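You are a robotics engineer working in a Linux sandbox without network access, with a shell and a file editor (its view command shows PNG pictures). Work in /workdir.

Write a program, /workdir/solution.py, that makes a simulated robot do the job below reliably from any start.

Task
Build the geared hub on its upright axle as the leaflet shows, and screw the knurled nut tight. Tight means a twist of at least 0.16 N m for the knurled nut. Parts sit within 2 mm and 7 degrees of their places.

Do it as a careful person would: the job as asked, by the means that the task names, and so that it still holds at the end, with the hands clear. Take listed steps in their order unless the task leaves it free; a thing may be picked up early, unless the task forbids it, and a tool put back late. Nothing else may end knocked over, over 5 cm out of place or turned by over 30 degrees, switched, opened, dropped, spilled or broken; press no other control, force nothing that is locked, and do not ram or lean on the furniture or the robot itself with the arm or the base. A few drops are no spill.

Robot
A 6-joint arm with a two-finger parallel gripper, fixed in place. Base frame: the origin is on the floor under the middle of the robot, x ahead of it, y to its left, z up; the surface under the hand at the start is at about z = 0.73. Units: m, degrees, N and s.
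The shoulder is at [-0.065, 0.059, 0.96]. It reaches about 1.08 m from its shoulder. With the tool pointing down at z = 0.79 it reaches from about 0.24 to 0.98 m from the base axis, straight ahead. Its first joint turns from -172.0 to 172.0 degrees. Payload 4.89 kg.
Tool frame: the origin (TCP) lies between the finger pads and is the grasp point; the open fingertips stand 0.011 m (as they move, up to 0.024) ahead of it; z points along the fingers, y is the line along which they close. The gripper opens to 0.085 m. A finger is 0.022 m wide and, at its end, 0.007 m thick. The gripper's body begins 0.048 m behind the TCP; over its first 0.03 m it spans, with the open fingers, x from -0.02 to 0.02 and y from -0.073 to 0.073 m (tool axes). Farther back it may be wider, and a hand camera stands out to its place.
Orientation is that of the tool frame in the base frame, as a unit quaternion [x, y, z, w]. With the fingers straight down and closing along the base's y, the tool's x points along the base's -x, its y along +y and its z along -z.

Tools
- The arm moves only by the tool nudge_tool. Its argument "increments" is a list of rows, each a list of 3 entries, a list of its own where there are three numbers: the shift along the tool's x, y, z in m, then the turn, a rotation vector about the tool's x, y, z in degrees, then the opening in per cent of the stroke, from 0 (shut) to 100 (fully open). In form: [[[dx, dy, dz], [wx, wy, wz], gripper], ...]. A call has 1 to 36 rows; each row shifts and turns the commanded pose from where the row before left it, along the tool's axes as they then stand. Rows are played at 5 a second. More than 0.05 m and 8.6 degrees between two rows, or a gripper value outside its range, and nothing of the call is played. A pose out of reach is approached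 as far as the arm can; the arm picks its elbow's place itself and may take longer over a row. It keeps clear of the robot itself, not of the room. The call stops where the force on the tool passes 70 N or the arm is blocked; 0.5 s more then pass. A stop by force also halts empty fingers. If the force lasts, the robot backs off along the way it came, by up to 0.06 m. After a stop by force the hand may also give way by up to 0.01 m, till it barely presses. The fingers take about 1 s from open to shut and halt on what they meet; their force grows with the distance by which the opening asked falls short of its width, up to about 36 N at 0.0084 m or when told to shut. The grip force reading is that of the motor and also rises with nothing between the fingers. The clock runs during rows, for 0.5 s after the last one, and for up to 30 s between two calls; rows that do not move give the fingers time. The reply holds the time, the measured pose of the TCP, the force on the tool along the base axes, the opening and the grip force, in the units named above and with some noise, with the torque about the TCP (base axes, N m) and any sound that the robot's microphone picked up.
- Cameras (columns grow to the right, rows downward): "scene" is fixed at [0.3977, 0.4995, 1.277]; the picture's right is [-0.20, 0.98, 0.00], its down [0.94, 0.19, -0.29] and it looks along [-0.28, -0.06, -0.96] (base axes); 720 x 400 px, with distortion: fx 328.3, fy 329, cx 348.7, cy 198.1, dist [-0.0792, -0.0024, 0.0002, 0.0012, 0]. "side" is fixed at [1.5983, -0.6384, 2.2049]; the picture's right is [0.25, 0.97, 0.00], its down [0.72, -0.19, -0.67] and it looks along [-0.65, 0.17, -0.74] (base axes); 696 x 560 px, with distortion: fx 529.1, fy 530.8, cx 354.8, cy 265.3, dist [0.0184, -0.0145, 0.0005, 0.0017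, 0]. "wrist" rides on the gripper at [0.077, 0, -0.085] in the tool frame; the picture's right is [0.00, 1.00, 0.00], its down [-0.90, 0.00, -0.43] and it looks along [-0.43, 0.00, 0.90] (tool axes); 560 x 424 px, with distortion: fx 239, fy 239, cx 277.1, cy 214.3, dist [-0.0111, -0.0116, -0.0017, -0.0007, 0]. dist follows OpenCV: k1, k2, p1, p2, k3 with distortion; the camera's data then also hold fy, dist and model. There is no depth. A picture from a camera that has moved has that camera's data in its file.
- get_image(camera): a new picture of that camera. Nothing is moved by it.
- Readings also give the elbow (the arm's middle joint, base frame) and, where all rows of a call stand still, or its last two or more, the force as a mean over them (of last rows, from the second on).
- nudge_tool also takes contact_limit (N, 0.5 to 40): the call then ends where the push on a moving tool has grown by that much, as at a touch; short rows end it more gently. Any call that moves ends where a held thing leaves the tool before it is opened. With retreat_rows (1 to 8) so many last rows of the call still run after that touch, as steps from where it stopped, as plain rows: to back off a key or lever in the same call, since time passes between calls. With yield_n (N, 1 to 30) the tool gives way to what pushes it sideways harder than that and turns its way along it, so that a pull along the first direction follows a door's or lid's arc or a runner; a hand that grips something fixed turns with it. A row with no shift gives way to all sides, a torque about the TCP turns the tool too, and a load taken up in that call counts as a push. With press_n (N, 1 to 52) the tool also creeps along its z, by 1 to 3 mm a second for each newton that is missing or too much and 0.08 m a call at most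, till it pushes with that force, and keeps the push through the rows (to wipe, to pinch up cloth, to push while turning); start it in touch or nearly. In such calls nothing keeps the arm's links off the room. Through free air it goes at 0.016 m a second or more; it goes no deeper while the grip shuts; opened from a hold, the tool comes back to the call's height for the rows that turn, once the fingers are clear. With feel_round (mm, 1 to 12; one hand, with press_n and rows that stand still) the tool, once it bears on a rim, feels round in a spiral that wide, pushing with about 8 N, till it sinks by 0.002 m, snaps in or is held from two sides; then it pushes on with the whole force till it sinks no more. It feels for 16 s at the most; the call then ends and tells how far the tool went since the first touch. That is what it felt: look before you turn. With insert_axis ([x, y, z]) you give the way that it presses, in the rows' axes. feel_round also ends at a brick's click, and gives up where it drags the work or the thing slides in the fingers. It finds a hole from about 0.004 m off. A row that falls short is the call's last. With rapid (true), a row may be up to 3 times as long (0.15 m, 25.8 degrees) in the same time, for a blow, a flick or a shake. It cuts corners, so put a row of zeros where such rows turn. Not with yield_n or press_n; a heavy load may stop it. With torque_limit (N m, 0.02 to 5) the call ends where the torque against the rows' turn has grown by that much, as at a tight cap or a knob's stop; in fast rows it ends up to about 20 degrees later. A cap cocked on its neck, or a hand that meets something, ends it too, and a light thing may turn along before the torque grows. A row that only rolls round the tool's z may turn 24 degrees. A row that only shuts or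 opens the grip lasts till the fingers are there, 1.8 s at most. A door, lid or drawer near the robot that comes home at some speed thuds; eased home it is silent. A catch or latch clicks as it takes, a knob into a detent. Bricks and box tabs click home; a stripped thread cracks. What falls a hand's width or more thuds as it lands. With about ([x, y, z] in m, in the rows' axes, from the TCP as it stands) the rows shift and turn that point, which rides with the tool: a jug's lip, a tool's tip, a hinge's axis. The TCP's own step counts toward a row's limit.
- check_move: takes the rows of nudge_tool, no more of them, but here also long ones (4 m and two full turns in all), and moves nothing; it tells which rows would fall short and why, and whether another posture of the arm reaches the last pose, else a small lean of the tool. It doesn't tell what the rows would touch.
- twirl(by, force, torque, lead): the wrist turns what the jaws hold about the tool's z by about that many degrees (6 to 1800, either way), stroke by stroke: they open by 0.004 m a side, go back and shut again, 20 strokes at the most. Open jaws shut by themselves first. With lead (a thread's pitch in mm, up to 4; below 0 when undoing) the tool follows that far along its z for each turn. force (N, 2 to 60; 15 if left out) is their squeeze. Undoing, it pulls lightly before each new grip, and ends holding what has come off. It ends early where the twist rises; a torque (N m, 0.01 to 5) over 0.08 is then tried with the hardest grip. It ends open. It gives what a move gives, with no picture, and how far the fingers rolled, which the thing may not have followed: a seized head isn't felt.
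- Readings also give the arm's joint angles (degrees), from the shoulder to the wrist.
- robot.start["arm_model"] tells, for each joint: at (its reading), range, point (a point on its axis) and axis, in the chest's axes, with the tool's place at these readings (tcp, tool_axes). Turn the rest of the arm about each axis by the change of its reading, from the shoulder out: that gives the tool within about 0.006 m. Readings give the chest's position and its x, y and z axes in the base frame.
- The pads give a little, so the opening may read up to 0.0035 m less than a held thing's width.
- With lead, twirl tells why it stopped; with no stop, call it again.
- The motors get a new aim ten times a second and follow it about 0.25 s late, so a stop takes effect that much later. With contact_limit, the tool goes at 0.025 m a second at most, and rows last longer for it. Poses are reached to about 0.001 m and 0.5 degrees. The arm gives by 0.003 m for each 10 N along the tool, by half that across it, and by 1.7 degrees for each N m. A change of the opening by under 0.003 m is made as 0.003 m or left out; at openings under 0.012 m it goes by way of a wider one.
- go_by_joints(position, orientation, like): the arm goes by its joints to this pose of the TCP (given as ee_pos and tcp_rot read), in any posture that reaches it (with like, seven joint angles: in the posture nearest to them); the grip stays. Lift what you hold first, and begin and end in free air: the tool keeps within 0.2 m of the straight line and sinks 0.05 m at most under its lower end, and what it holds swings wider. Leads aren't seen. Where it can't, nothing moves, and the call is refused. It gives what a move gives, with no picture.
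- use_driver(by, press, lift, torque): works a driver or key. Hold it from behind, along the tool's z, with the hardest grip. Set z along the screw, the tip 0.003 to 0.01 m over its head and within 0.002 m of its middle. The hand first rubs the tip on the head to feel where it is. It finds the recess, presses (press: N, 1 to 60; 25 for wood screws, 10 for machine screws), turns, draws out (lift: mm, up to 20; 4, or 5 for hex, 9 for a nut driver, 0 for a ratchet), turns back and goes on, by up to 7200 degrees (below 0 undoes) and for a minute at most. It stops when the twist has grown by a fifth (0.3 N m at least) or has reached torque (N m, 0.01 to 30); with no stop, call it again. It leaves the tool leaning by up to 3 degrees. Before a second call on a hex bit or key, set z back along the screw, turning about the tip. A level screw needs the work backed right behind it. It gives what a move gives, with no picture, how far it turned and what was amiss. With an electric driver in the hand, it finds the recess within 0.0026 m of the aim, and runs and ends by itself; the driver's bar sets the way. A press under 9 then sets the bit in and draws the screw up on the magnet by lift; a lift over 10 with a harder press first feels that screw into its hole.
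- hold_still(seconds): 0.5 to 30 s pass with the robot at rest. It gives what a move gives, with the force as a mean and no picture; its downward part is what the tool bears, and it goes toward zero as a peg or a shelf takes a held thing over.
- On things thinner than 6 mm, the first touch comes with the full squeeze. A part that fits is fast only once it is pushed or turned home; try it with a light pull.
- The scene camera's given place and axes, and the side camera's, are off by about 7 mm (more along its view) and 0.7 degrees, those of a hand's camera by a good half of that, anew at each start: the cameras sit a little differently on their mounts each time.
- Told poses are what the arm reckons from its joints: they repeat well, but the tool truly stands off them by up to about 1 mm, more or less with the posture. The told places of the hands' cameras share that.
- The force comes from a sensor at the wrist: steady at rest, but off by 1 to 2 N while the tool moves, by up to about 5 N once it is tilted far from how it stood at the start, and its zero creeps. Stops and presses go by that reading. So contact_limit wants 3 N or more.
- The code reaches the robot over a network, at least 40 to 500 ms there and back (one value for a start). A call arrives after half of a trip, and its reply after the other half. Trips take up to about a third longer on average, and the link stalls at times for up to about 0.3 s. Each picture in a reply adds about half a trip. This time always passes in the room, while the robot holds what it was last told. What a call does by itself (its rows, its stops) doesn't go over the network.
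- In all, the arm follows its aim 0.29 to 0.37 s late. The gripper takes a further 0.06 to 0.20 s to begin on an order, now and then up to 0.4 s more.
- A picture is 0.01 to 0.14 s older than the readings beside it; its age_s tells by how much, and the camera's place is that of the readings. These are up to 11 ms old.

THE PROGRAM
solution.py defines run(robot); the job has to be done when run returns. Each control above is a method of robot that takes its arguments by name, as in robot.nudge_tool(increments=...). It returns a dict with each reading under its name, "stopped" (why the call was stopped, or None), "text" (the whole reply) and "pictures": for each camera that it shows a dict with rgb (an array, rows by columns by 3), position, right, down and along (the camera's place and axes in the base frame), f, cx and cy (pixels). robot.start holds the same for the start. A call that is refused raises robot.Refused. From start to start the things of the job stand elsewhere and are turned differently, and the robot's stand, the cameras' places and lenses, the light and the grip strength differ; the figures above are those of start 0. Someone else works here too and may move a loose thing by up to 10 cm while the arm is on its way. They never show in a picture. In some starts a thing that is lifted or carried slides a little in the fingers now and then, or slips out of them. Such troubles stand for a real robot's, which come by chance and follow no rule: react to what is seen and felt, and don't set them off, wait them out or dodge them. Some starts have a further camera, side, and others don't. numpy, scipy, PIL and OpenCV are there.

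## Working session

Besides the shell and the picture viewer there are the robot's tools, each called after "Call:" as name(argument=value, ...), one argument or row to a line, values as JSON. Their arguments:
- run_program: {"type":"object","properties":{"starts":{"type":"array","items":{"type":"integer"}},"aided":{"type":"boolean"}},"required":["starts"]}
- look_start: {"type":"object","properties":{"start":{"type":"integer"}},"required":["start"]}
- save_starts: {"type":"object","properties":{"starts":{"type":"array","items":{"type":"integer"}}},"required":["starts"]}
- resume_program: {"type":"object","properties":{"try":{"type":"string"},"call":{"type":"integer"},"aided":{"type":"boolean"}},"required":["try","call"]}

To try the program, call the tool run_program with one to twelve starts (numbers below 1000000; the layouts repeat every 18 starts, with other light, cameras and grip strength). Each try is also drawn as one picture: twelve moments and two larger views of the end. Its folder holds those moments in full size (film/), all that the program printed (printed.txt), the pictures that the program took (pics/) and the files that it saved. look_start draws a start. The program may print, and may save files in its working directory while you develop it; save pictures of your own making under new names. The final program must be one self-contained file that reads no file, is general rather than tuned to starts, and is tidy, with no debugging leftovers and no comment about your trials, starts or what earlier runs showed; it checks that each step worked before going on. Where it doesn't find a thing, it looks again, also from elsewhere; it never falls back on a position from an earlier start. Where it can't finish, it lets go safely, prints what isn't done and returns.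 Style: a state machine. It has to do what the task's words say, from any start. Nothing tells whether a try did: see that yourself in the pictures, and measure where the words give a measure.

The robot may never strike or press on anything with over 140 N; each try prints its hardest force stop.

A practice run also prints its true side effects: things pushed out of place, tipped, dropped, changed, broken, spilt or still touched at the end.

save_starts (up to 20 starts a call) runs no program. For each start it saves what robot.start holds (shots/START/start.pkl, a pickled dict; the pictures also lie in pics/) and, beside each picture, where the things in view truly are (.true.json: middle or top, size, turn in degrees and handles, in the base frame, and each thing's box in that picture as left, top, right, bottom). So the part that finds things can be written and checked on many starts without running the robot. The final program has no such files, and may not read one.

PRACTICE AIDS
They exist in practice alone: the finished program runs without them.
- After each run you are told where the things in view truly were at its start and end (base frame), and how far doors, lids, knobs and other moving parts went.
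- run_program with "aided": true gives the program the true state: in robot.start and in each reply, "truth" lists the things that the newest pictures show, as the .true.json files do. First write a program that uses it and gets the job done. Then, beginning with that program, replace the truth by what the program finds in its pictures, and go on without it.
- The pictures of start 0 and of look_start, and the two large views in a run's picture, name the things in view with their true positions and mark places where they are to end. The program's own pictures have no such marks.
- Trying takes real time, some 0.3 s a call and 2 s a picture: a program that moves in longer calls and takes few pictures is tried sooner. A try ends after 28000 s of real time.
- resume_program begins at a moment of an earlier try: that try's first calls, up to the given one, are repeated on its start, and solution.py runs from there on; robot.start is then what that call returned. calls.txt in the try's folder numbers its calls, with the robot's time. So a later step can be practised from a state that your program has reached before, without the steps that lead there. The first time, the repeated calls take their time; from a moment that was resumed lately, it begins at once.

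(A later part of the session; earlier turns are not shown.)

```bash
cd /workdir && cat src/h_job.py
```

```text
# ---------------------------------------------------------------------------- the job

STEPS = [(kind, slot) for kind in LEAFLET for slot in range(kind.count)]
TELLING_ORDER = [SHELL, RED, BLUE, CAGE, RING, PLATE, COVER, NUT, SLEEVE, CLUTCH, GEAR, PIN_IN_HOLDER, PIN]
BASE_LEVEL, SEAT_PLAY = 755.0, 1.4
FIT_FORCE, PRESS_FORCES, PRESS_TILT, NUT_TWIST = 11.0, (45.0, 56.0), -30.0, 0.24
PECKS = [Pose(size * heading(angle), rotation(twist * UP)) for size, angle, twist in
         ((0, 0, 0), (0, 0, 3), (1, 0, -3), (1, 180, 6), (1, 90, -6), (1, 270, 0), (1.8, 45, 0),
          (1.8, 225, 0), (1.8, 135, 0), (1.8, 315, 0))]


class State(Enum):
    FIND_FIXTURE = auto()
    CALIBRATE = auto()
    SURVEY = auto()
    SEARCH_NEARBY = auto()
    LOCATE = auto()
    GRASP = auto()
    SET_DOWN = auto()
    CARRY = auto()
    INSERT = auto()
    PRESS = auto()
    TIGHTEN = auto()
    VERIFY = auto()
    AFTER_DROP = auto()
    BACK_OFF = auto()
    FINISH = auto()
    DONE = auto()


MOST_VISITS = {State.SURVEY: 4, State.LOCATE: 30, State.SEARCH_NEARBY: 12, State.GRASP: 14}


class Job:
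    """The state machine: each state has a method of its name, which returns the next state."""

    def __init__(self, robot):
        self.arm, self.troubles = Arm(robot), (Blocked, robot.Refused, ValueError, cv2.error)
        self.built, self.loose, self.doubted, self.stands, self.holders = [], [], [], [], []
        self.carrier = Pose(np.zeros(3))
        self.part = self.held = self.last_seen = None
        self.visits = Counter()
        self.fixture_known = self.on_axle = self.felt_seat = self.missed = self.tight = False

    def advance(self, state):
        self.visits[state] += 1
        if self.visits[state] > MOST_VISITS.get(state, 8):
            print(f"Giving up: no progress in state {state.name}.")
            return State.FINISH
        try:
            return getattr(self, state.name.lower())()
        except Dropped:
            return State.AFTER_DROP
        except self.troubles as trouble:
            print(f"Trouble in state {state.name}: {trouble}")
            return State.BACK_OFF

    # ---- what is known

    @property
    def kind(self):
        return STEPS[len(self.built)][0]

    @property
    def seat(self):
        """Where the next part belongs."""
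        kind, slot = STEPS[len(self.built)]
        spin = bearing(self.carrier.R[:, 0])
        place = (kind.seat + kind.height / 2) * UP
        if kind.count > 1:
            place += self.carrier.p * [1, 1, 0] + PLANET_ORBIT * heading(spin + 90 * (slot - 1))
        return Pose(place, rotation((kind.phase + {GEAR: 2, PLATE: 1}.get(kind, 0) * spin) * UP))

    @property
    def disturbed(self):
        """Whether the next part may have tumbled."""
        return bool(self.visits[State.AFTER_DROP] or self.doubted)

    def posts(self, without=None):
        """All that the hand has to keep clear of."""
        parts = [post_of(part) for part in self.built + self.loose if part is not without]
        holders = [(*place[:2], HOLDER_RADIUS, HOLDER_TOP) for place in self.holders]
        fixed = [post for post in holders + self.stands
                 if without is None or length(without.pose.p[:2] - post[:2]) > 5]
        return AXLE + parts + fixed

    def doubts(self, part):
        return sum(overlap(part, other) for other in self.doubted if other.kind is part.kind)

    def promise(self, part):
        """Its score, less for each failure at this place."""
        return part.score - 0.05 * self.doubts(part)

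    def other_way(self, part):
        """A turn of the hand that differs from that of the last failure at this place."""
        return (0, 55, -55)[self.doubts(part) % 3]

    def sightings(self, kind, views, area, step, number):
        """Where the views show this kind of part, the most promising place first."""
        found = candidates(kind, views, area, step, number, self.built + self.loose)
        unclear = self.disturbed or all(part.score < kind.sure + 0.15 for part in found)
        if unclear and kind is self.kind and kind.count == 1:
            found += tumbled_candidates(kind, masked(views, self.loose), area, self.posts())
        return sorted(found, key=self.promise, reverse=True)

    def take_stock(self, kinds, views, area):
        """Adds to the loose parts those of these kinds that are missing and show in the views."""
        for kind in kinds:
            missing = kind.count - sum(part.kind.name == kind.name for part in self.built + self.loose)
            found = apart(self.sightings(kind, views, area, 2.0, missing + 2)) if missing else []
            self.loose += [part for part in found if part.score > 0.65 * kind.sure][:missing]

    def lose(self, part):
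        """Notes a failure at this part's place. The search goes on nearby, and then everywhere."""
        self.loose = [other for other in self.loose if other is not part]
        self.doubted.append(part)
        self.last_seen = part.pose.p
        if self.on_axle:
            return State.VERIFY
        searched = self.visits[State.SEARCH_NEARBY] > 2 * self.visits[State.SURVEY] + 1
        return State.LOCATE if searched else State.SEARCH_NEARBY

    # ---- moves used by several states

    def travel(self, goal):
        points = hand_points(self.arm.opening)
        if self.held is not None:
            points = np.r_[points, self.held.placed(self.kind.body)]
        floor = max([HOLDER_TOP + 15] + [post_of(part)[3] for part in self.loose])
        self.arm.follow(plan_route(self.arm, goal, points, self.posts(), floor))

    def open_wide(self):
        """Draws the hand up till there is room to open it fully."""
        if self.arm.opening < FULL_OPENING - 3:
            hand = np.r_[hand_points(self.arm.opening), hand_points(FULL_OPENING)]
            self.arm.lift(max(0, shortfall(self.arm.tool.placed(hand), self.posts(), 8.0)), 25.0)
            self.arm.set_opening(FULL_OPENING)

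    def look_from(self, pose):
        self.open_wide()
        self.travel(self.arm.within_reach(pose))
        return self.arm.look()

    def look_down(self, x, y, yaw, height):
        axes = pointing(yaw, LOOK_DOWN)
        return self.look_from(Pose(vec(x, y, height) - axes @ CAMERA.p, axes))

    def look_closely(self, point, yaw, count=2):
        yaws = yaw + 80 * (np.arange(count) - (count - 1) / 2)
        first, last = abs(wrap(yaws[[0, -1]] - yaw_and_tilt(self.arm.tool.R)[0]))
        yaws = yaws if first < last else yaws[::-1]
        return [self.look_from(plan_view(self.arm, point, yaw, self.posts())) for yaw in yaws]

    def look_at_seat(self):
        seat, self.missed = self.seat, False
        yaw = np.clip(wrap(bearing(-seat.p) - 75) + 75, -50, 200) if self.kind.count > 1 else FACING_LEAFLET
        return self.look_closely(seat.p + self.kind.height / 2 * UP, yaw)

    def track_carrier(self, views):
        """Notes where the cage has turned to, as long as its places show."""
        fitted_so_far = Counter(part.kind for part in self.built)
        if fitted_so_far[CAGE] and not fitted_so_far[PLATE]:
            looks = [ON_AXLE[GEAR] if slot < fitted_so_far[GEAR] else
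                     ON_AXLE[PIN] if slot < fitted_so_far[PIN] else EMPTY_HOLE for slot in range(4)]
            spin = carrier_spin(self.carrier, looks, views)
            if abs(spin - bearing(self.carrier.R[:, 0])) > 1.5:
                self.carrier = Pose(self.carrier.p, rotation(spin * UP))

    def let_go(self):
        self.held = None
        self.arm.set_opening(self.kind.opening)

    # ---- states: finding things

    def find_fixture(self):
        """Sweeps the hand round the robot, first towards where the scene camera looks."""
        arm, site = self.arm, None
        if self.visits[State.FIND_FIXTURE] == 1:
            site = find_base(arm.first_view, BASE_LEVEL)
        arm.set_opening(FULL_OPENING)
        arm.site = Pose(np.zeros(3))
        start = bearing(arm.tool.p)
        side = 1 if wrap(bearing(arm.scene_aim(BASE_LEVEL)) - start) > 0 else -1
        for tilt, turn in itertools.product((20, -10), (0, 35, -35, 70, -70)):
            if site is None:
                for yaw in np.linspace(bearing(arm.tool.p), start + side * turn, 2 + abs(turn) // 30)[1:]:
                    arm.move(Pose(570 * heading(yaw) + (BASE_LEVEL + 300) * UP, pointing(yaw, tilt)))
                site = find_base(arm.look(), BASE_LEVEL)
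        if site is None:
            print("The axle's base plate was not found.")
            return State.FINISH
        arm.site = site
        return State.CALIBRATE

    def calibrate(self):
        """Fits the fixture's frame and the camera's mount to views from all round the axle."""
        arm, views = self.arm, []
        for yaw, tilt, height in ((90, 0, 210), (135, -20, 150), (180, 0, 100), (90, 25, 105),
                                  (0, 0, 100), (-60, 0, 100), (0, -25, 150)):
            arm.move(arm.within_reach(Pose(height * UP, pointing(yaw, tilt))))
            views.append(arm.look())
            if len(views) in (1, 7):
                shift, slip, match = calibrate(views)
                if match < 0.5 or length(arm.tool.p[:2]) > 80:
                    arm.move(Pose(250 * UP, pointing(FACING_LEAFLET)))
                    return State.FIND_FIXTURE
                arm.site, arm.mount = arm.site @ shift, arm.mount @ slip
                for view in views:
                    view.tool, view.mount = shift.inverse() @ view.tool, arm.mount
        self.fixture_known = True
        return State.SURVEY

    def survey(self):
        """Looks over the whole work area, each time from other places, and lists the loose parts."""
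        again = (self.visits[State.SURVEY] - 1) % 3
        (near, far), height = ((-165, 40), (-120, 90), (-200, -30))[again], 268 - 15 * again
        places = [(x, near) for x in (-20, 140, 295)] + [(x, far) for x in (295, 140, -20)]
        views = [self.look_down(side * (x + 25 * again), y, 90 + 90 * side, height)
                 for side in (-1, 1) for x, y in places]
        self.loose = []
        self.take_stock(TELLING_ORDER, views, WORK_AREA)
        return State.LOCATE

    def search_nearby(self):
        """Looks for the part round the place where it was last seen or held."""
        x, y, _ = np.clip(self.last_seen, [-380, -170, 0], [420, 110, 0])
        views = [self.look_down(x + 45 * side, min(y + dy, 90), 90 + 40 * side, 235)
                 for side, dy in ((-1, 0), (-1, -70), (1, -70), (1, 40))]
        area = np.clip(self.last_seen[:2] + vec(-150, 150)[:, None], *WORK_AREA)
        self.take_stock([kind for kind in TELLING_ORDER if kind.name == self.kind.name], views, area)
        return State.LOCATE

    def locate(self):
        """Measures the next part from two close views, or from four if it may have tumbled."""
        if self.missed:
            self.track_carrier(self.look_at_seat())
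        guesses = [part for part in self.loose if part.kind.name == self.kind.name]
        if not guesses:
            return State.SURVEY
        guess = max(guesses, key=self.promise)
        top, all_round = guess.pose.p + guess.kind.height / 2 * UP, self.disturbed and self.kind.count == 1
        if all_round:
            views = self.look_closely(top, FACING_LEAFLET + self.other_way(guess) / 2, 4)
        else:
            yaw = bearing(-guess.pose.axis) if 10 < guess.pose.lean < 75 else FACING_LEAFLET
            views = self.look_closely(top, yaw + self.other_way(guess))
        self.loose.remove(guess)
        found = self.sightings(guess.kind, views, (guess.pose.p - 14, guess.pose.p + 14), 1.0, 2)
        if not found or found[0].score < self.kind.sure:
            return self.lose(guess)
        self.part = best_fit(found, views) if all_round else fitted(found[0], views)
        self.loose.append(self.part)
        return State.GRASP

    # ---- states: handling the part

    def close_on(self, grip, narrowest):
        """Brings the open fingers down to a grip and shuts them. True if they hold the part."""
        if self.arm.settle(grip):
            if self.kind is PIN and self.part.pose.lean > 75:
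                self.arm.sink_to(grip.p[2] - 4, 3.5)
                self.arm.lift(0.5)
            self.arm.grip()
            if narrowest < self.arm.opening < self.kind.width + 1.1:
                return True
            self.let_go()
        self.arm.lift(30)
        return False

    def grasp(self):
        """Checks that the part is still in its place, grips it and lifts it."""
        arm, part, kind = self.arm, self.part, self.part.kind
        posts, facing = self.posts(without=part), FACING_LEAFLET + self.other_way(part)
        grip = plan_grip(arm, part, posts, facing, True) if part.pose.lean < 8 else None
        direct = grip is not None
        grip = grip if direct else plan_grip(arm, part, posts, facing, False)
        if grip is None:
            return self.lose(part)
        self.travel(grip.raised(30))
        arm.set_opening(kind.opening)
        view = arm.look()
        seen = climb(kind, part.pose, [view], vec(1, 1, 0, 0, 0, 0))
        moved = length(seen.pose.p - part.pose.p) > (2.5 if direct else 4.0)
        if not self.on_axle and (moved or seen.score < 0.5 * kind.sure):
            return self.lose(part)
        if kind is PIN_IN_HOLDER:
            self.holders += [part.pose.p] * all(length(part.pose.p - place) > 8 for place in self.holders)
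        if not self.close_on(grip, kind.width - 1.1 if direct else 0.75 * kind.width):
            return self.lose(part)
        self.held = arm.tool.inverse() @ part.pose
        self.held.p[1] = 0.0
        self.loose.remove(part)
        if self.on_axle and kind is NUT:
            return State.TIGHTEN
        rise = part.pose.p[2] - kind.height / 2 - ground(part.pose.p)
        if kind.stand and direct and abs(rise - STAND_TOP) < 2:
            self.stands.append((*part.pose.p[:2], kind.stand, STAND_TOP + 2))
        self.on_axle = False
        arm.lift(25, 10.0)
        return State.CARRY if direct else State.SET_DOWN

    def set_down(self):
        """Stands the held part upright on the board, so that it can be gripped anew."""
        arm, kind, posts = self.arm, self.kind, self.posts()
        spot, yaw = plan_spot(arm, arm.tool.p, posts), yaw_and_tilt(arm.tool.R)[0]
        goal = plan_setting(arm, kind, self.held, spot, yaw + vec(0, 45, -45, 90, -90, 135, -135, 180), posts)
        self.travel(goal.raised(22))
        arm.settle(goal.raised(11))
        arm.sink_to(goal.p[2] - (0.3 if kind is PIN else 3))
        self.let_go()
        self.loose.append(Part(kind, Pose(spot + kind.height / 2 * UP), 1.0))
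        arm.lift(30)
        return State.LOCATE

    def tool_for(self, seat):
        """The pose of the tool with the held part on a seat."""
        kind = self.kind
        if kind.count > 1:
            yaws = bearing(-self.seat.p) + vec(0, 6, -6, 12, -12)
        else:
            righted = pointing(0, level_tilt(kind, self.held)) @ self.held.R
            yaws = np.arange(0, 360, 360 / kind.fold if kind.fold else 15)
            yaws = yaws + bool(kind.fold) * (bearing(seat.R[:, 0]) - bearing(righted[:, 0]))
            yaws = sorted(yaws, key=lambda yaw: abs(wrap(yaw - FACING_LEAFLET)))
        return plan_setting(self.arm, kind, self.held, seat.p - kind.height / 2 * UP, yaws, [])

    def carry(self):
        """Brings the part over its seat and looks whether it has slid in the fingers."""
        kind = self.kind
        self.travel(self.tool_for(self.seat).raised(AXLE_TOP + 10 - kind.seat))
        slide, score = slide_in_hand(kind, self.held, self.arm.look())
        askew = kind is not PIN and (abs(slide) > 1.8 or score < 0.22)
        return State.SET_DOWN if askew and self.visits[State.CARRY] < 4 else State.INSERT

    def insert(self):
        """Lowers the part by feel; where it sticks at the entry, tries again a little aside."""
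        arm, kind, goal = self.arm, self.kind, self.tool_for(self.seat)
        home, entry = goal.p[2] + kind.release, goal.p[2] + kind.entry - kind.seat
        for peck in PECKS:
            aim = Pose(self.seat.p + peck.p, peck.R) @ Pose(goal.p - self.seat.p, goal.R)
            if arm.settle(aim.raised(entry + 2 - goal.p[2])):
                arm.sink_to(home - 3)
            if arm.tool.p[2] > entry + 4:
                break
            if kind.press or arm.tool.p[2] > home + SEAT_PLAY:
                arm.bear_down(home - 6 * bool(kind.press), FIT_FORCE)
            self.felt_seat = abs(arm.tool.p[2] - goal.p[2]) < SEAT_PLAY
            if arm.tool.p[2] < max(home + SEAT_PLAY, entry - 3):
                self.on_axle = True
                if kind is NUT:
                    return State.TIGHTEN
                self.let_go()
                return State.PRESS if kind.press else State.VERIFY
        arm.move(goal.raised(AXLE_TOP + 10 - kind.seat), 10.0)
        self.missed = kind in (PIN, GEAR, PLATE)
        return State.SET_DOWN

    def press(self):
        """Flat fingertips start a bearing straight; a tilted hand goes on where the axle is too long."""
        arm, kind = self.arm, self.kind
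        force = PRESS_FORCES[self.visits[State.PRESS] > 1]
        for tilt in (0, PRESS_TILT) if kind.tilt else (0,):
            heel = vec(PAD_HALF * np.sign(tilt), 0, fingertip(kind.press))
            goals = [Pose((kind.seat + kind.height) * UP - axes @ heel, axes)
                     for axes in pointing(FACING_LEAFLET + vec(0, 45, -45, 90, -90), np.full(5, tilt))]
            goal = next((goal for goal in goals if arm.reaches(goal.raised(60))), goals[0])
            lowest = max(goal.p[2] - 2, 0 if tilt else AXLE_TOP - PALM + 3.5)
            arm.move(goal.raised(kind.release + 16), 15.0)
            arm.set_opening(kind.press)
            if arm.settle(goal.raised(kind.release + 4)):
                arm.sink_to(lowest)
            arm.bear_down(lowest, force)
            self.felt_seat = abs(arm.tool.p[2] - goal.p[2]) < SEAT_PLAY
            arm.lift(12)
        return State.VERIFY

    def tighten(self):
        """Runs the nut down till the twist is reached; one that bound too high is first undone."""
        arm, self.held = self.arm, None
        if self.tight:
            arm.twirl(by=-720, lead=-1)
        for _ in range(6):
            self.tight = "rose to the torque" in arm.twirl(by=1800, lead=1, torque=NUT_TWIST)
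            if arm.reading["stopped"] or self.tight:
                break
        return State.VERIFY

    def verify(self):
        """Looks whether the part is on its seat. Less proof will do where the hand has felt it there."""
        kind, seat, felt = self.kind, self.seat, self.felt_seat
        self.loose = [part for part in self.loose if length(part.pose.p[:2]) > PLANET_ORBIT + 4]
        views, self.felt_seat = self.look_at_seat(), False
        part = search_over(kind, seat, views)
        if part.score < (0.15 if felt else kind.sure):
            self.on_axle, self.last_seen = False, seat.p
            return State.SEARCH_NEARBY
        high = kind.count == 1 and part.pose.p[2] - seat.p[2] > SEAT_PLAY + 0.6 * felt
        if high and kind.press:
            return State.PRESS
        turn = bearing(part.pose.R[:, 0]) - bearing(seat.R[:, 0])
        turned = kind in (CAGE, CLUTCH, SHELL) and not felt and abs(wrap(turn, 360 / kind.fold)) > 5
        if high or turned or (kind is NUT and not self.tight):
            self.part = Part(kind, Pose(part.pose.p, rotation(bearing(part.pose.R[:, 0]) * UP)), part.score)
            self.loose.append(self.part)
            return State.GRASP
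        self.built.append(Part(kind, seat))
        if kind is CAGE:
            self.carrier = Pose(part.pose.p, rotation(wrap(bearing(part.pose.R[:, 0]), 90) * UP))
        self.track_carrier(views)
        self.on_axle = False
        self.doubted.clear()
        self.visits.clear()
        print(f"The {kind.name} is in place.")
        return State.LOCATE if len(self.built) < len(STEPS) else State.FINISH

    # ---- states: trouble and the end

    def after_drop(self):
        print(f"The {self.kind.name} slipped out of the fingers.")
        self.held, self.last_seen = None, self.arm.tool.p
        self.on_axle, self.felt_seat = length(self.last_seen[:2]) < 45, False
        self.open_wide()
        return State.VERIFY if self.on_axle else State.SEARCH_NEARBY

    def back_off(self):
        self.arm.lift(30)
        if not self.fixture_known:
            return State.FIND_FIXTURE
        if self.held is not None:
            return State.SET_DOWN
        return State.VERIFY if self.on_axle else State.LOCATE

    def finish(self):
        """Puts down what it holds, takes the hand away and tells what is done."""
        arm = self.arm
        try:
            if self.held is not None:
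                self.set_down()
            if self.fixture_known:
                self.open_wide()
                self.travel(Pose(vec(0, -130, 220), pointing(FACING_LEAFLET)))
        except (Dropped, *self.troubles):
            print("The hand could not go to its rest.")
        left = Counter(kind.name for kind, _ in STEPS[len(self.built):])
        if left:
            print("Not fitted: " + ", ".join(f"{count} x {name}" for name, count in left.items()) + ".")
        print("The hub is built and its nut is tight." if not left else "The nut is not tight.")
        return State.DONE


def run(robot):
    job, state = Job(robot), State.FIND_FIXTURE
    while state is not State.DONE:
        state = job.advance(state)
```

```bash
cd /workdir && cat src/a_geometry.py src/b_view.py; cat stress4.py; cat dev.py; cat t_job.py t_p4.py t_ends.py
```

```text
"""Builds the geared hub on its axle, in the order of the leaflet, and tightens the nut.

Lengths are in mm and angles in degrees. Once the fixture is found, all poses are in its
frame: the origin lies on the parts board under the axle, and y points towards the leaflet.
Everything is located with the wrist camera, by fitting edge models to its pictures.

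The states run FIND_FIXTURE, CALIBRATE, SURVEY, and then for each part LOCATE, GRASP, CARRY,
INSERT (with PRESS for a bearing, TIGHTEN for the nut) and VERIFY. The others handle trouble.
"""
import copy
import itertools
from collections import Counter
from dataclasses import dataclass, field, replace
from enum import Enum, auto

import cv2
import numpy as np
from scipy.spatial.transform import Rotation


# ---------------------------------------------------------------------------- geometry

X, Y, UP = np.eye(3)


def vec(*values):
    return np.array(values, float)


def length(v):
    return np.linalg.norm(v, axis=-1)


def unit(v):
    return v / (length(v)[..., None] + 1e-12)


def rotation(vector):
    return Rotation.from_rotvec(vector, degrees=True).as_matrix()


def heading(angle):
    a = np.radians(angle)
    return np.stack([np.cos(a), np.sin(a), 0 * a], -1)


def bearing(v):
    return np.degrees(np.arctan2(v[..., 1], v[..., 0]))


def wrap(angle, period=360.0):
    return (angle + period / 2) % period - period / 2


def pointing(yaw, tilt=0.0):
    """Tool axes with the fingers down and the camera facing yaw; a tilt below 0 raises it."""
    return rotation(np.multiply.outer(yaw, UP)) @ rotation(np.multiply.outer(180 - tilt, Y))


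def yaw_and_tilt(axes):
    return bearing(axes[:, 1]) - 90, -np.degrees(np.arctan2(axes[2, 0], -axes[2, 2]))


@dataclass
class Pose:
    """A place and axes; both may be stacks of several."""
    p: np.ndarray
    R: np.ndarray = field(default_factory=lambda: np.eye(3))

    def __matmul__(self, other):
        return Pose(self.p + (self.R @ other.p[..., None])[..., 0], self.R @ other.R)

    def __getitem__(self, index):
        return Pose(self.p[index], self.R[index])

    def inverse(self):
        return Pose(-self.R.T @ self.p, self.R.T)

    def turned(self, vectors):
        return vectors @ np.swapaxes(self.R, -1, -2)

    def placed(self, points):
        return self.p[..., None, :] + self.turned(points)

    def raised(self, by):
        return Pose(self.p + by * UP, self.R)

    @property
    def axis(self):
        return self.R[..., 2]

    @property
    def lean(self):
        return np.degrees(np.arccos(np.clip(abs(self.R[..., 2, 2]), 0, 1)))


# ---------------------------------------------------------------------------- the hand

FULL_OPENING, PAD_HALF, PALM = 85.0, 11.0, 48.8
CAMERA = Pose(vec(76.85, 0, -84.75), rotation(-25.5 * Y) @ rotation(90 * UP))
LOOK_DOWN = -25.0


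def fingertip(opening):
    """How far the fingertips stand ahead of the TCP."""
    return np.interp(opening, [15, 26, 39, 51, 68, 85], [24.1, 23.7, 22.6, 20.6, 16.9, 10.7])


def hand_solids(opening):
    """The gripper as tapered blocks: two rectangles (x0, x1, y0, y1, z) each, in tool axes."""
    y, z = opening / 2, fingertip(opening)
    finger = [((-11, 11, y, y + 7.5, z), (-11, 11, y, y + 8.5, z - 17)),
              ((-11, 11, y, y + 8.5, z - 17), (-13.5, 13.5, y, y + 17, z - 37)),
              ((-19.5, 19.5, y + 1, y + 17, z - 38), (-19.5, 19.5, 7, 22, -78)),
              ((-13.5, 13.5, y + 8, y + 27, z - 43), (-13.5, 13.5, y + 8, y + 33, z - 54)),
              ((-9, 9, y + 15, y + 33, z - 50), (-9, 9, 40, 67, -62 - 0.3 * opening))]
    other = [tuple((x0, x1, -y1, -y0, h) for x0, x1, y0, y1, h in block) for block in finger]
    return finger + other + [((-20, 20, -22, 22, -PALM), (-20, 20, -22, 22, -64)),
                             ((-30, 30, -38, 38, -64), (-38, 38, -45, 45, -100))]


def hand_points(opening):
    """Points all over the fingers, the gripper's body, the camera and the wrist."""
    behind = [((38, 100, -24, 24, -78), (38, 100, -24, 24, -120)),
              ((-42, 42, -45, 45, -100), (-50, 50, -50, 50, -220))]
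    points = []
    for first, last in hand_solids(opening) + behind:
        step = 5 if first[4] > -20 else 11
        for x0, x1, y0, y1, z in np.linspace(first, last, 2 + int((first[4] - last[4]) / (2 * step))):
            xs = np.linspace(x0, x1, 2 + int((x1 - x0) / step))
            ys = np.linspace(y0, y1, 2 + int((y1 - y0) / step))
            points += [(x, y, z) for x in xs for y in ys
                       if z == first[4] or x in (x0, x1) or y in (y0, y1)]
    return np.array(points)


# ---------------------------------------------------------------------------- pictures

# brightness, warmth (red against blue) and blush (red and blue against green)
OPPONENTS = np.array([[1 / 3, 1, 0.5], [1 / 3, 0, -1], [1 / 3, -1, 0.5]], "f4")


class View:
    """A wrist picture, with its edges and the pose from which it was taken."""

    def __init__(self, picture, tool, mount, opening):
        self.tool, self.mount = tool, mount
        self.focal = float(picture["f"]), float(picture.get("fy", picture["f"]))
        self.middle = float(picture["cx"]), float(picture["cy"])
        self.lens = [float(k) for k in picture.get("dist", np.zeros(5))]
        rgb = cv2.GaussianBlur(np.asarray(picture["rgb"], "f4"), (0, 0), 0.5) + 12
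        self.image, self.colour = rgb @ OPPONENTS, np.log(rgb) @ OPPONENTS
        dx, dy = (cv2.Scharr(self.colour, cv2.CV_32F, i, 1 - i, scale=1 / 32) for i in (1, 0))
        xx, yy, xy = (dx * dx).sum(2), (dy * dy).sum(2), (dx * dy).sum(2)
        self.tensor = cv2.merge([xx - yy, 2 * xy, xx + yy])
        self.free, self.matches = np.ones(rgb.shape[:2], np.uint8), {}
        blocks = [[(x, y, z) for x0, x1, y0, y1, z in block for x in (x0, x1) for y in (y0, y1)]
                  for block in hand_solids(opening)]
        self.hide(tool.placed(vec(*corners)) for corners in blocks)

    @property
    def camera(self):
        return self.tool @ self.mount

    def hide(self, solids):
        """Takes what lies behind these solids, each given by its corners, out of the picture."""
        self.free = self.free.copy()
        for corners in solids:
            if ((corners - self.camera.p) @ self.camera.axis).max() > 0:
                pixels = np.clip(self.project(corners), -2000, 2000)
                cv2.fillConvexPoly(self.free, cv2.convexHull(pixels.round().astype(np.int32)), 0)
        self.free = cv2.erode(self.free, np.ones((5, 5), np.uint8), borderValue=0)

    def project(self, points):
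        return self._bend(*self._rays(points))

    def _rays(self, points):
        local = ((points - self.camera.p).reshape(-1, 3) @ self.camera.R).T.astype("f4")
        return (local[:2] / np.maximum(local[2], 1)).reshape(2, *points.shape[:-1])

    def _bend(self, x, y):
        k1, k2, p1, p2, k3 = self.lens
        r2 = np.minimum(x * x + y * y, 2.5)
        k = 1 + r2 * (k1 + r2 * (k2 + r2 * k3)) + 2 * p1 * y + 2 * p2 * x
        (fx, fy), (cx, cy) = self.focal, self.middle
        return np.stack([(x * k + p2 * r2) * fx + cx, (y * k + p1 * r2) * fy + cy], -1)

    def on_level(self, pixels, height):
        """Where the rays through these pixels meet a level plane."""
        matrix = np.eye(3)
        matrix[[0, 1], [0, 1]], matrix[:2, 2] = self.focal, self.middle
        flat = cv2.undistortPoints(np.reshape(pixels, (-1, 1, 2)).astype(float), matrix, vec(*self.lens))
        rays = self.camera.turned(np.c_[flat[:, 0], np.ones(len(flat))])
        return self.camera.p + rays * (height - self.camera.p[2]) / np.minimum(rays[:, 2:], -0.05)

    def edge(self, points, tangents):
        """Pixels of edge points, and the edge's normals in the picture."""
        x, y = self._rays(points)
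        a, b, c = (tangents.reshape(-1, 3) @ self.camera.R).T.astype("f4").reshape(3, *x.shape)
        u, v = b - y * c, x * c - a
        size = np.sqrt(u * u + v * v) + 1e-9
        return self._bend(x, y), np.stack([u / size, v / size], -1)

    @staticmethod
    def sample(image, pixels, how=cv2.INTER_LINEAR):
        count, width = pixels.size // 2, 1024
        grid = np.zeros((count // width + 1, width, 2), "f4")
        grid.reshape(-1, 2)[:count] = np.clip(pixels.reshape(-1, 2), -9, 9999)
        values = cv2.remap(image, grid, None, how).reshape(-1, *image.shape[2:])
        return values[:count].reshape(pixels.shape[:-1] + image.shape[2:])

    def shows(self, pixels):
        return self.sample(self.free, pixels, cv2.INTER_NEAREST) > 0

    def agreement(self, pixels, normals):
        """From -1 to 1: how well the picture's edges at these pixels have these normals."""
        a, b, energy = np.moveaxis(self.sample(self.tensor, pixels), -1, 0)
        u, v = normals[..., 0], normals[..., 1]
        return (a * (u * u - v * v) + b * 2 * u * v) / (energy + 0.025 ** 2)

    def nearest_edges(self, pixels, normals, reach):
        """The strongest edge within reach along each normal: where it lies, and its weight."""
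        steps = np.arange(-reach - 1.5, reach + 1.6, 0.5)
        line = pixels[:, None] + steps[:, None] * normals[:, None]
        side = 0.7 * normals[:, None, ::-1] * [1, -1]
        profile = sum(self.sample(self.image, line + k * side, cv2.INTER_CUBIC) for k in (-1, 0, 1))
        slope = length(profile[:, 2:] - profile[:, :-2]) / (profile[..., :1].mean(1) + 1)
        steps = steps[2:-2]
        peaks = (slope[:, 1:-1] >= slope[:, :-2]) & (slope[:, 1:-1] > slope[:, 2:])
        merit = peaks * slope[:, 1:-1] * np.exp(-0.5 * (steps / reach) ** 2)
        best, rows = merit.argmax(1), np.arange(len(pixels))
        a, b, c = (slope[rows, best + k] for k in range(3))
        offset = steps[best] + 0.25 * (a - c) / np.minimum(a - 2 * b + c, -1e-6)
        found = pixels + np.clip(offset, -reach, reach)[:, None] * normals
        return found, (merit.max(1) > 0) * self.shows(found) * b * b / (b * b + 0.04 ** 2)


def fit_edges(views, edges, spread, reaches):
    """Finds the parameters that lay a model's edges on those of the views.

    edges(parameters, view) gives pixels, normals and visibility. The parameters start at
    zero and are expected within spread. Returns them with the share of edges that match.
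    """
    values = np.zeros(len(spread))
    for reach in reaches:
        targets, shown = [], 0
        for view in views:
            pixels, normals, visible = edges(values, view)
            visible = visible & view.shows(pixels)
            found, weight = view.nearest_edges(pixels, normals, reach)
            targets.append((found, normals, weight * visible))
            shown += visible.sum()
        weights = np.concatenate([weight for _, _, weight in targets])

        def gaps(x):
            return np.concatenate([((edges(x, view)[0] - found) * normals).sum(1)
                                   for view, (found, normals, _) in zip(views, targets)])

        gap = gaps(values)
        slopes = np.stack([gaps(values + 0.1 * step) - gap for step in np.diag(spread)], 1) / 0.1
        change = np.zeros(len(spread))
        for _ in range(5):
            trust = weights / (1 + ((gap + slopes @ change) / (0.15 + reach / 5)) ** 2)
            normal = slopes.T @ (trust[:, None] * slopes) + 0.3 * np.eye(len(spread))
            change = -np.linalg.solve(normal, slopes.T @ (trust * gap) + 0.3 * values / spread)
        values = values + change * spread
    return values, (weights * (abs(gap + slopes @ change) < 0.6)).sum() / max(shown, 1)



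# practice only: lets pins and gears fall on their way, to try the recovery
_carry, _verify = Job.carry, Job.verify
S4 = dict(n=0)
def carry(self):
    arm, step = self.arm, len(self.built)
    dice = S4.setdefault('dice', np.random.default_rng(int(arm.first_view.image.sum()) % 100000))
    if S4['n']: log('RESULT ok', self.kind.name, dict((k.name[:6], v) for k, v in self.visits.items())); S4['n'] = 0
    if self.kind in (PIN, GEAR) and dice.uniform() < (0.72 if self.kind is PIN else 0.55):
        self.visits.clear(); S4['n'] = 1
        goal = self.tool_for(self.seat).raised(AXLE_TOP + 10 - self.kind.seat)
        points = np.r_[hand_points(arm.opening), self.held.placed(self.kind.body)]
        floor = max([HOLDER_TOP + 15] + [post_of(part)[3] for part in self.loose])
        route = plan_route(arm, goal, points, self.posts(), floor)
        k = min(int(dice.uniform(0.15, 1.05) * len(route)) + 1, 32)
        poses = (route + [goal] * 8)[:k + 3]; rows = []
        for i, (last, pose) in enumerate(zip([arm.tool] + poses, poses)):
            s = last.inverse() @ pose
            rows.append([(s.p / 1e3).tolist(), Rotation.from_matrix(s.R).as_rotvec(degrees=True).tolist(), 0 if i < k - 1 else min(100, (self.kind.width + 20) / .85)])
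        arm.reading = arm.robot.nudge_tool(increments=rows)
        arm.held_width = None; arm.stroke = rows[-1][2]
        log('  forced drop in row', k, 'of', len(route))
        raise Dropped()
    return _carry(self)
def verify(self):
    state = _verify(self)
    return State.DONE if len(self.built) == 10 else state
Job.carry, Job.verify = carry, verify
MOST_VISITS[State.SURVEY] = 3
_sn = Job.search_nearby
def search_nearby(self):
    state = _sn(self); inv = self.arm.site.inverse()
    log('  all', [(np.round(inv.placed(1e3 * vec(*t['centre'])[None])[0]).astype(int).tolist(), t['tilt']) for t in DEV.get('now') or [] if t['name'] == self.kind.name])
    return state
Job.search_nearby = search_nearby


# ============================================================================ DEV ONLY
import pickle, time, traceback
np.set_printoptions(precision=2, suppress=True, linewidth=220)
LOG = open('log.txt', 'w')
DEV = dict(n=0, truth={}, job=None, views=0, state='')
def log(*a):
    print(*a, file=LOG); LOG.flush()
def r2(x): return np.round(np.asarray(x, float), 2).tolist()
def spin_of(pose): return round(float(bearing(pose.R[:, 0])), 1)
def show(part): return '%s %s lean %.1f spin %.1f score %.2f' % (part.kind.name, r2(part.pose.p), part.pose.lean, spin_of(part.pose), part.score)
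def truth_near(name, p):
    job = DEV['job']; T = [t for t in DEV.get('now') or [] if t['name'] == name]
    if not T: return ''
    inv = job.arm.site.inverse()
    t = min(T, key=lambda t: length(inv.placed(1e3 * vec(*t['centre'])[None])[0] - p))
    return 'TRUE %s tilt %s yaw %.0f' % (np.round(inv.placed(1e3 * vec(*t['centre'])[None])[0], 1).tolist(), t['tilt'], t['yaw'] - bearing(job.arm.site.R[:, 0]))
class Spy:
    def __init__(s, robot): s.r = robot; s.start = robot.start; s.Refused = robot.Refused
    def __getattr__(s, name):
        def call(**kw):
            r = getattr(s.r, name)(**kw); DEV['n'] += 1
            if name == 'get_image':
                DEV['now'] = r.get('truth'); DEV['pic'] = r['pictures']['wrist']; return r
            arm = DEV['job'].arm; arm.reading = r; t = arm.tool
            extra = [l for l in r['text'].split('\n') if not any(l.startswith(k) for k in ('clock', 'ee_pos', 'tcp_rot', 'force', 'mean force', 'moment', 'gripper_', 'joint', 'elbow', 'chest'))]
            extra = ' '.join(extra).replace("the force on the tool changed by as much as was asked; the commanded pose now lies on the row's line, as far along as the tool got", 'TOUCH')
            log('      #%d t%.0f %s%s' % (DEV['n'], r['clock'], 'r%d' % len(kw['increments']) if 'increments' in kw else name, ''.join(' %s=%s' % (k[:5], v) for k, v in kw.items() if k not in ('increments', 'insert_axis'))), r2(t.p), np.round(yaw_and_tilt(t.R), 1).tolist(), 'w%.1f' % arm.opening, 'F', np.round(arm.site.R.T @ r['force'], 1).tolist(), 'Mz', r['moment'][2], extra)
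            return r
        return call
_look = Arm.look
def look(self):
    v = _look(self); job = DEV['job']; DEV['views'] += 1; v.n = DEV['views']
    pic = dict(DEV['pic']); pic['rgb'] = cv2.imencode('.png', np.asarray(pic['rgb'])[..., ::-1])[1]
    pickle.dump(dict(pic=pic, tool=(v.tool.p, v.tool.R), mount=(v.mount.p, v.mount.R), site=(self.site.p, self.site.R), opening=self.opening, truth=DEV.get('now'), state=DEV['state'], step=len(job.built), held=None if job.held is None else (job.held.p, job.held.R), call=DEV['n']), open('v%03d.pkl' % v.n, 'wb'))
    log('      view', v.n)
    return v
Arm.look = look
_advance = Job.advance
def advance(self, state):
    DEV['job'] = self; DEV['state'] = state.name; t0 = time.process_time()
    log('%s step %d %s call %d' % (state.name, len(self.built), self.kind.name if len(self.built) < len(STEPS) else '', DEV['n']))
    pickle.dump({k: v for k, v in flat(self).items()}, open('s%04d_%s.pkl' % (DEV['n'], state.name), 'wb'))
    try: nxt = _advance(self, state)
    except Exception:
        log(traceback.format_exc()); print(traceback.format_exc()); return State.DONE
    if state is State.AFTER_DROP: log('  dropped at', r2(self.last_seen))
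    if state is State.SEARCH_NEARBY: log('  truth', truth_near(self.kind.name, self.last_seen))
    if state is State.CALIBRATE: log('  site', r2(self.arm.site.p), spin_of(self.arm.site), 'mount', r2(self.arm.mount.p - CAMERA.p))
    if state in (State.SURVEY, State.SEARCH_NEARBY):
        for p in self.loose:
            if state is State.SURVEY or p.kind.name == self.kind.name: log('  loose', show(p))
    if state is State.LOCATE and nxt is State.GRASP: log('  located', show(self.part), 'way %.0f' % bearing(self.part.pose.axis), 'from stand', [round(float(bearing(self.part.pose.p - vec(*s[:2], 0)))) for s in self.stands if 4 < length(self.part.pose.p[:2] - s[:2]) < 40], truth_near(self.kind.name, self.part.pose.p))
    if self.held is not None and state is State.GRASP: log('  held', r2(self.held.p), 'level tilt %.1f' % level_tilt(self.kind, self.held))
    log('  cpu %.1f' % (time.process_time() - t0))
    return nxt
Job.advance = advance
KINDS = dict(zip('RED CAGE PIN GEAR PLATE RING CLUTCH SHELL BLUE COVER SLEEVE NUT PIH'.split(), LEAFLET + [PIN_IN_HOLDER]))
def pack(x):
    if isinstance(x, Kind): return ('Kind', [k for k, v in KINDS.items() if v is x][0])
    if isinstance(x, Part): return ('Part', [k for k, v in KINDS.items() if v is x.kind][0], pack(x.pose), x.score)
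    if isinstance(x, Pose): return ('Pose', x.p, x.R)
    if isinstance(x, list): return [pack(y) for y in x]
    return x
def unpack(x):
    if isinstance(x, tuple) and len(x) and isinstance(x[0], str):
        return KINDS[x[1]] if x[0] == 'Kind' else Part(KINDS[x[1]], unpack(x[2]), x[3]) if x[0] == 'Part' else Pose(x[1], x[2])
    if isinstance(x, list): return [unpack(y) for y in x]
    return x
def flat(job):
    d = {k: pack(v) for k, v in vars(job).items() if k not in ('arm', 'refused', 'troubles', 'close_views', 'visits', 'part')}
    d['part'] = job.loose.index(job.part) if job.part in job.loose else None
    d['arm'] = {k: pack(getattr(job.arm, k)) for k in ('site', 'mount', 'stroke', 'held_width', 'biases')}
    return d
_climb = climb
def climb(kind, pose, views, spread):
    part = _climb(kind, pose, views, spread)
    if len(views) == 1: log('  climb', r2((part.pose.p - pose.p) @ views[0].tool.R), 'score %.2f' % part.score, truth_near(kind.name, pose.p))
    return part
_slide = slide_in_hand
def slide_in_hand(kind, held, view):
    r = _slide(kind, held, view); log('  slide', r2(r), 'at', np.round((view.tool @ held).p, 1).tolist(), truth_near(kind.name, (view.tool @ held).p)); return r
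_spin = carrier_spin
def carrier_spin(carrier, looks, views):
    r = _spin(carrier, looks, views); log('  carrier %.1f' % r, truth_near(CAGE.name, vec(0, 0, 40))); return r
_search_over = search_over
def search_over(kind, seat, views):
    part = _search_over(kind, seat, views)
    log('  over', show(part), 'off', r2(part.pose.p - seat.p), truth_near(kind.name, seat.p))
    return part
_calibrate = calibrate
def calibrate(views):
    r = _calibrate(views); log('  calib', r2(r[0].p), r2(r[1].p), '%.2f' % r[2]); return r
RESUME = None
def run(robot):
    spy = Spy(robot)
    if RESUME:
        spy.start = dict(robot.start); spy.start.update(robot.hold_still(seconds=0.5)); spy.start['pictures'] = robot.get_image(camera='wrist')['pictures']
        spy.start.setdefault('arm_model', dict(point=[[-0.065, 0.059, 0.0]]))
    job, state = Job(spy), State.FIND_FIXTURE
    if RESUME:
        d, state = RESUME[0], State[RESUME[1]]; DEV['n'] = RESUME[2]
        for k, v in d.pop('arm').items(): setattr(job.arm, k, unpack(v))
        for k, v in d.items(): setattr(job, k, unpack(v))
        job.part = None if job.part is None else job.loose[job.part]
    while state is not State.DONE:
        state = job.advance(state)
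from tl import *
exec(open('dev.py').read().split('KINDS = ')[1].split('def flat')[0].join(['KINDS = ','']))
class R: Refused=KeyError
def job_at(run,call,state):
    r=R(); r.start=ld('shots/%d/start.pkl'%(int(run.split('start')[1])%18)); job=Job(r); d=ld(f'runs/{run}/s{call:04d}_{state}.pkl')
    for k,v in d.pop('arm').items(): setattr(job.arm,k,unpack(v))
    for k,v in d.items(): setattr(job,k,unpack(v))
    job.part=None if job.part is None else job.loose[job.part]
    return job
import re,sys,glob
for f in sorted(glob.glob(f'runs/{sys.argv[1]}*/log.txt')):
    txt=open(f).read()
    if 'FINISH' not in txt: continue
    last=txt.rsplit('VERIFY step',1)[-1] if 'RESULT' not in txt.rsplit('VERIFY step',1)[-1] else txt.rsplit('RESULT',1)[-1]
    print('==',f[5:-8]); L=[l for l in last.split('\n') if not l.startswith('      view') and 'cpu' not in l and not ('loose' in l and 'pin' not in l)]
    out=[]
    for i,l in enumerate(L):
        if 'located' in l:
            nxt=L[i+2] if i+2<len(L) else ''
            m=re.search(r'(\[.*?\]) lean (\S+) spin \S+ score (\S+) way (\S+) .*?(TRUE.*|$)',l)
            w=[re.search(r' w(\S+)',x)[1] for x in L[i+2:i+16] if x.startswith('      #')]
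            out.append('  loc %s l%s s%s way%s %s %s %s'%(m[1],m[2],m[3],m[4],m[5][:42],'NOGRIP' if not nxt.startswith('      #') else 'w='+min(w,key=float),L[i+1].split()[-1]))
        if l.startswith('  loose'): out.append('  ls '+' '.join(l.split()[3:8:1]+l.split()[-1:]))
    print('\n'.join(out[:int(sys.argv[2])]))
from t_job import *
job=job_at('033_start53',443,'GRASP'); part=job.part
print(part.pose.p, part.pose.axis, job.posts(without=part)[:6])
ENDS=replace(PIN, radius=12, height=4.9, width=24, depth=4.2, yaw_step=180, side=0)
def cross(part): return Part(ENDS, Pose(part.pose.p, rotation((bearing(part.pose.axis)+90)*UP)))
posts=job.posts(without=part)
t=time.time(); print(plan_grip(job.arm,part,posts,90,False)); g=plan_grip(job.arm,cross(part),posts,90,False); print(g and (g.p,yaw_and_tilt(g.R)),time.time()-t)
for r in (28,32,36,40,44,48,52,56):
    row=''
    for a in range(0,91,15):
        p=Part(PIN,Pose(r*heading(200)+15.45*UP, rotation(90*heading(200+a+90))))
        row+=' %s%s'%('N' if plan_grip(job.arm,p,posts,90,False) else '-','E' if plan_grip(job.arm,cross(p),posts,90,False) else '-')
    print(r,row)
```

```bash
cd /workdir && cat tl.py t_v.py build.sh ed.py lg.sh; ls runs | tail -30; nproc
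```

```text
# test helpers
from hub import *
import hub, pickle, glob, os, time, sys
from util import montage, ld
np.set_printoptions(precision=2,suppress=True,linewidth=220)
def toolpose(c,mode='mix'):
    R=Rotation.from_quat(c['tcp_rot']).as_matrix(); p=np.array(c['ee_pos'])*1e3
    u,_,vt=np.linalg.svd(np.column_stack([c['right'],c['down'],c['along']])); C=u@vt
    if mode=='ee': return Pose(p,R)
    if mode=='mix': return Pose(p,C@CAMERA.R.T)
    return Pose(np.array(c['position'])*1e3,C)@CAMERA.inverse()
def mk(c,site=None,mount=CAMERA,mode='cam'):
    t=toolpose(c,mode); return View(c,t if site is None else site.inverse()@t,mount,c['w']*1e3)
CAL=pickle.load(open('cal.pkl','rb')) if os.path.exists('cal.pkl') else {}
def dv(s,n):
    site,mount=CAL[s]; c=ld(f'data/{s}/{n}.pkl'); v=mk(c,site,mount); v.rgb=c['rgb']; return v
def local(s,t):
    d=ld(f'data/{s}/items.pkl'); return rotation(-d['yaw']*UP)@(np.array(t['centre'])-d['O'])*1e3-742*UP
def rectify(v,pose,half,size=300,z=0,gamma=.7):
    g=np.linspace(-half,half,size); x,y=np.meshgrid(g,-g)
    px=v.project(pose.placed(np.stack([x,y,0*x+z],-1).reshape(-1,3))).reshape(size,size,2)
    im=v.sample(np.ascontiguousarray(v.rgb[...,::-1]),px,cv2.INTER_CUBIC); return (255*(im/255.)**gamma).astype('u1')
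def truths(s):
    d=ld(f'data/{s}/items.pkl'); out=[]
    for t in d['truth']:
        if any(k in t['name'] for k in('bearing','planet','cage plate','gear ring','clutch','hub shell','dust cover','sleeve','knurled')) and t['centre'][2]>.7:
            out.append((t['name'],local(s,t),t['yaw']-d['yaw'],t['tilt']))
    return out
def allviews(s,pre='hles'):
    return {os.path.basename(f)[:-4]:dv(s,os.path.basename(f)[:-4]) for f in sorted(glob.glob(f'data/{s}/[{pre}]*.pkl'))}
KIND={k.name:k for k in getattr(hub,'LEAFLET',[])}
def draw(v,kind,pose,half=40,size=300,marked=True,text=''):
    px,n,vis=kind.edges(pose,v,marked); c=v.project(pose.p); s=size/(2*half)
    M=np.array([[s,0,size/2-s*c[0]],[0,s,size/2-s*c[1]]]); im=cv2.warpAffine(np.ascontiguousarray(v.rgb[...,::-1]),M,(size,size),flags=cv2.INTER_CUBIC)
    im=(255*(im/255.)**.75).astype('u1')
    for q,o in zip(px[vis],v.shows(px)[vis]): cv2.circle(im,tuple(((q*s+M[:,2])*8).round().astype(int).tolist()),8,(0,255,0) if o else (0,0,255),-1,cv2.LINE_AA,3)
    cv2.putText(im,text,(2,12),0,.45,(0,0,255),1); return im
def rv(run,n):
    d=ld(f'runs/{run}/v{n:03d}.pkl'); pic=dict(d['pic']); pic['rgb']=cv2.imdecode(pic['rgb'],1)[...,::-1].copy()
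    v=View(pic,Pose(*d['tool']),Pose(*d['mount']),d['opening']); v.rgb=pic['rgb']; v.d=d; v.site=Pose(*d['site'])
    v.held=None if d['held'] is None else Pose(*d['held']); v.state=d['state']; v.step=d['step']
    v.truth=[(t['name'],v.site.inverse().placed(1e3*vec(*t['centre'])[None])[0],t['tilt'],t['yaw']-bearing(v.site.R[:,0])) for t in d['truth'] or []]
    return v
def index(run):
    out=[]
    for f in sorted(glob.glob(f'runs/{run}/v*.pkl')):
        d=ld(f); out.append((int(f[-7:-4]),d['state'],d['step']))
    return out
from tl import *
def crop(v,p,half,size=300):
    c=v.project(p); s=size/(2*half); M=np.array([[s,0,size/2-s*c[0]],[0,s,size/2-s*c[1]]])
    im=cv2.warpAffine(np.ascontiguousarray(v.rgb[...,::-1]),M,(size,size),flags=cv2.INTER_CUBIC); return (255*(im/255.)**.75).astype('u1')
def after_last_drop(run):
    call=int(sorted(glob.glob(f'runs/{run}/s*_AFTER_DROP.pkl'))[-1].split('/s')[-1][:4])
    return call,[(n,s) for n,s,_ in index(run) if ld(f'runs/{run}/v{n:03d}.pkl')['call']>call]
if __name__=='__main__':
    ims=[]
    for run,p in (('032_start18',vec(-4.6,13.7,49.5)),('032_start22',vec(8.4,13.5,49)),('032_start26',vec(137.2,-90.5,22.3))):
        call,I=after_last_drop(run); print(run,call,I[:8])
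        ims+=[crop(rv(run,n),p,55) for n,s in I[:5]]
    montage(ims,5,'t.png')
python - <<'P'
import glob
open('hub.py','w').write('\n\n\n'.join(open(f).read().strip('\n') for f in sorted(glob.glob('src/*.py')))+'\n')
P
if [ "$1" = dev ]; then cat hub.py dev.py > solution.py; fi
if [ "$1" = final ]; then cp hub.py solution.py; fi
def sub(path,*pairs):
    p='/workdir/'+path; s=open(p).read()
    for a,b in zip(pairs[::2],pairs[1::2]):
        assert s.count(a)==1,(path,s.count(a),a)
        s=s.replace(a,b)
    open(p,'w').write(s)
# lg.sh run [from-regex] [n]: condensed log
grep -vE '^      view|  cpu [0-4]\.|^  loose' runs/$1/log.txt | awk '!/^      #/ || /stopped|press|twirl|feel|short/' | sed 's/planet //; s/conta=5.0 //; s/stopped in row/row/; s/^      //' | awk -v pat="${2:-.}" '$0~pat{f=1} f' | head -${3:-60} | cut -c1-${4:-190}
034_start113
034_start115
034_start118
034_start119
034_start120
034_start121
034_start125
035_start110
035_start116
035_start121
035_start122
036_start110
036_start116
036_start117
036_start121
037_start5001
037_start5002
037_start5003
037_start5004
037_start5005
037_start5006
037_start5007
037_start5008
038_start200
038_start201
038_start202
038_start203
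038_start204
038_start205
038_start207
2
```

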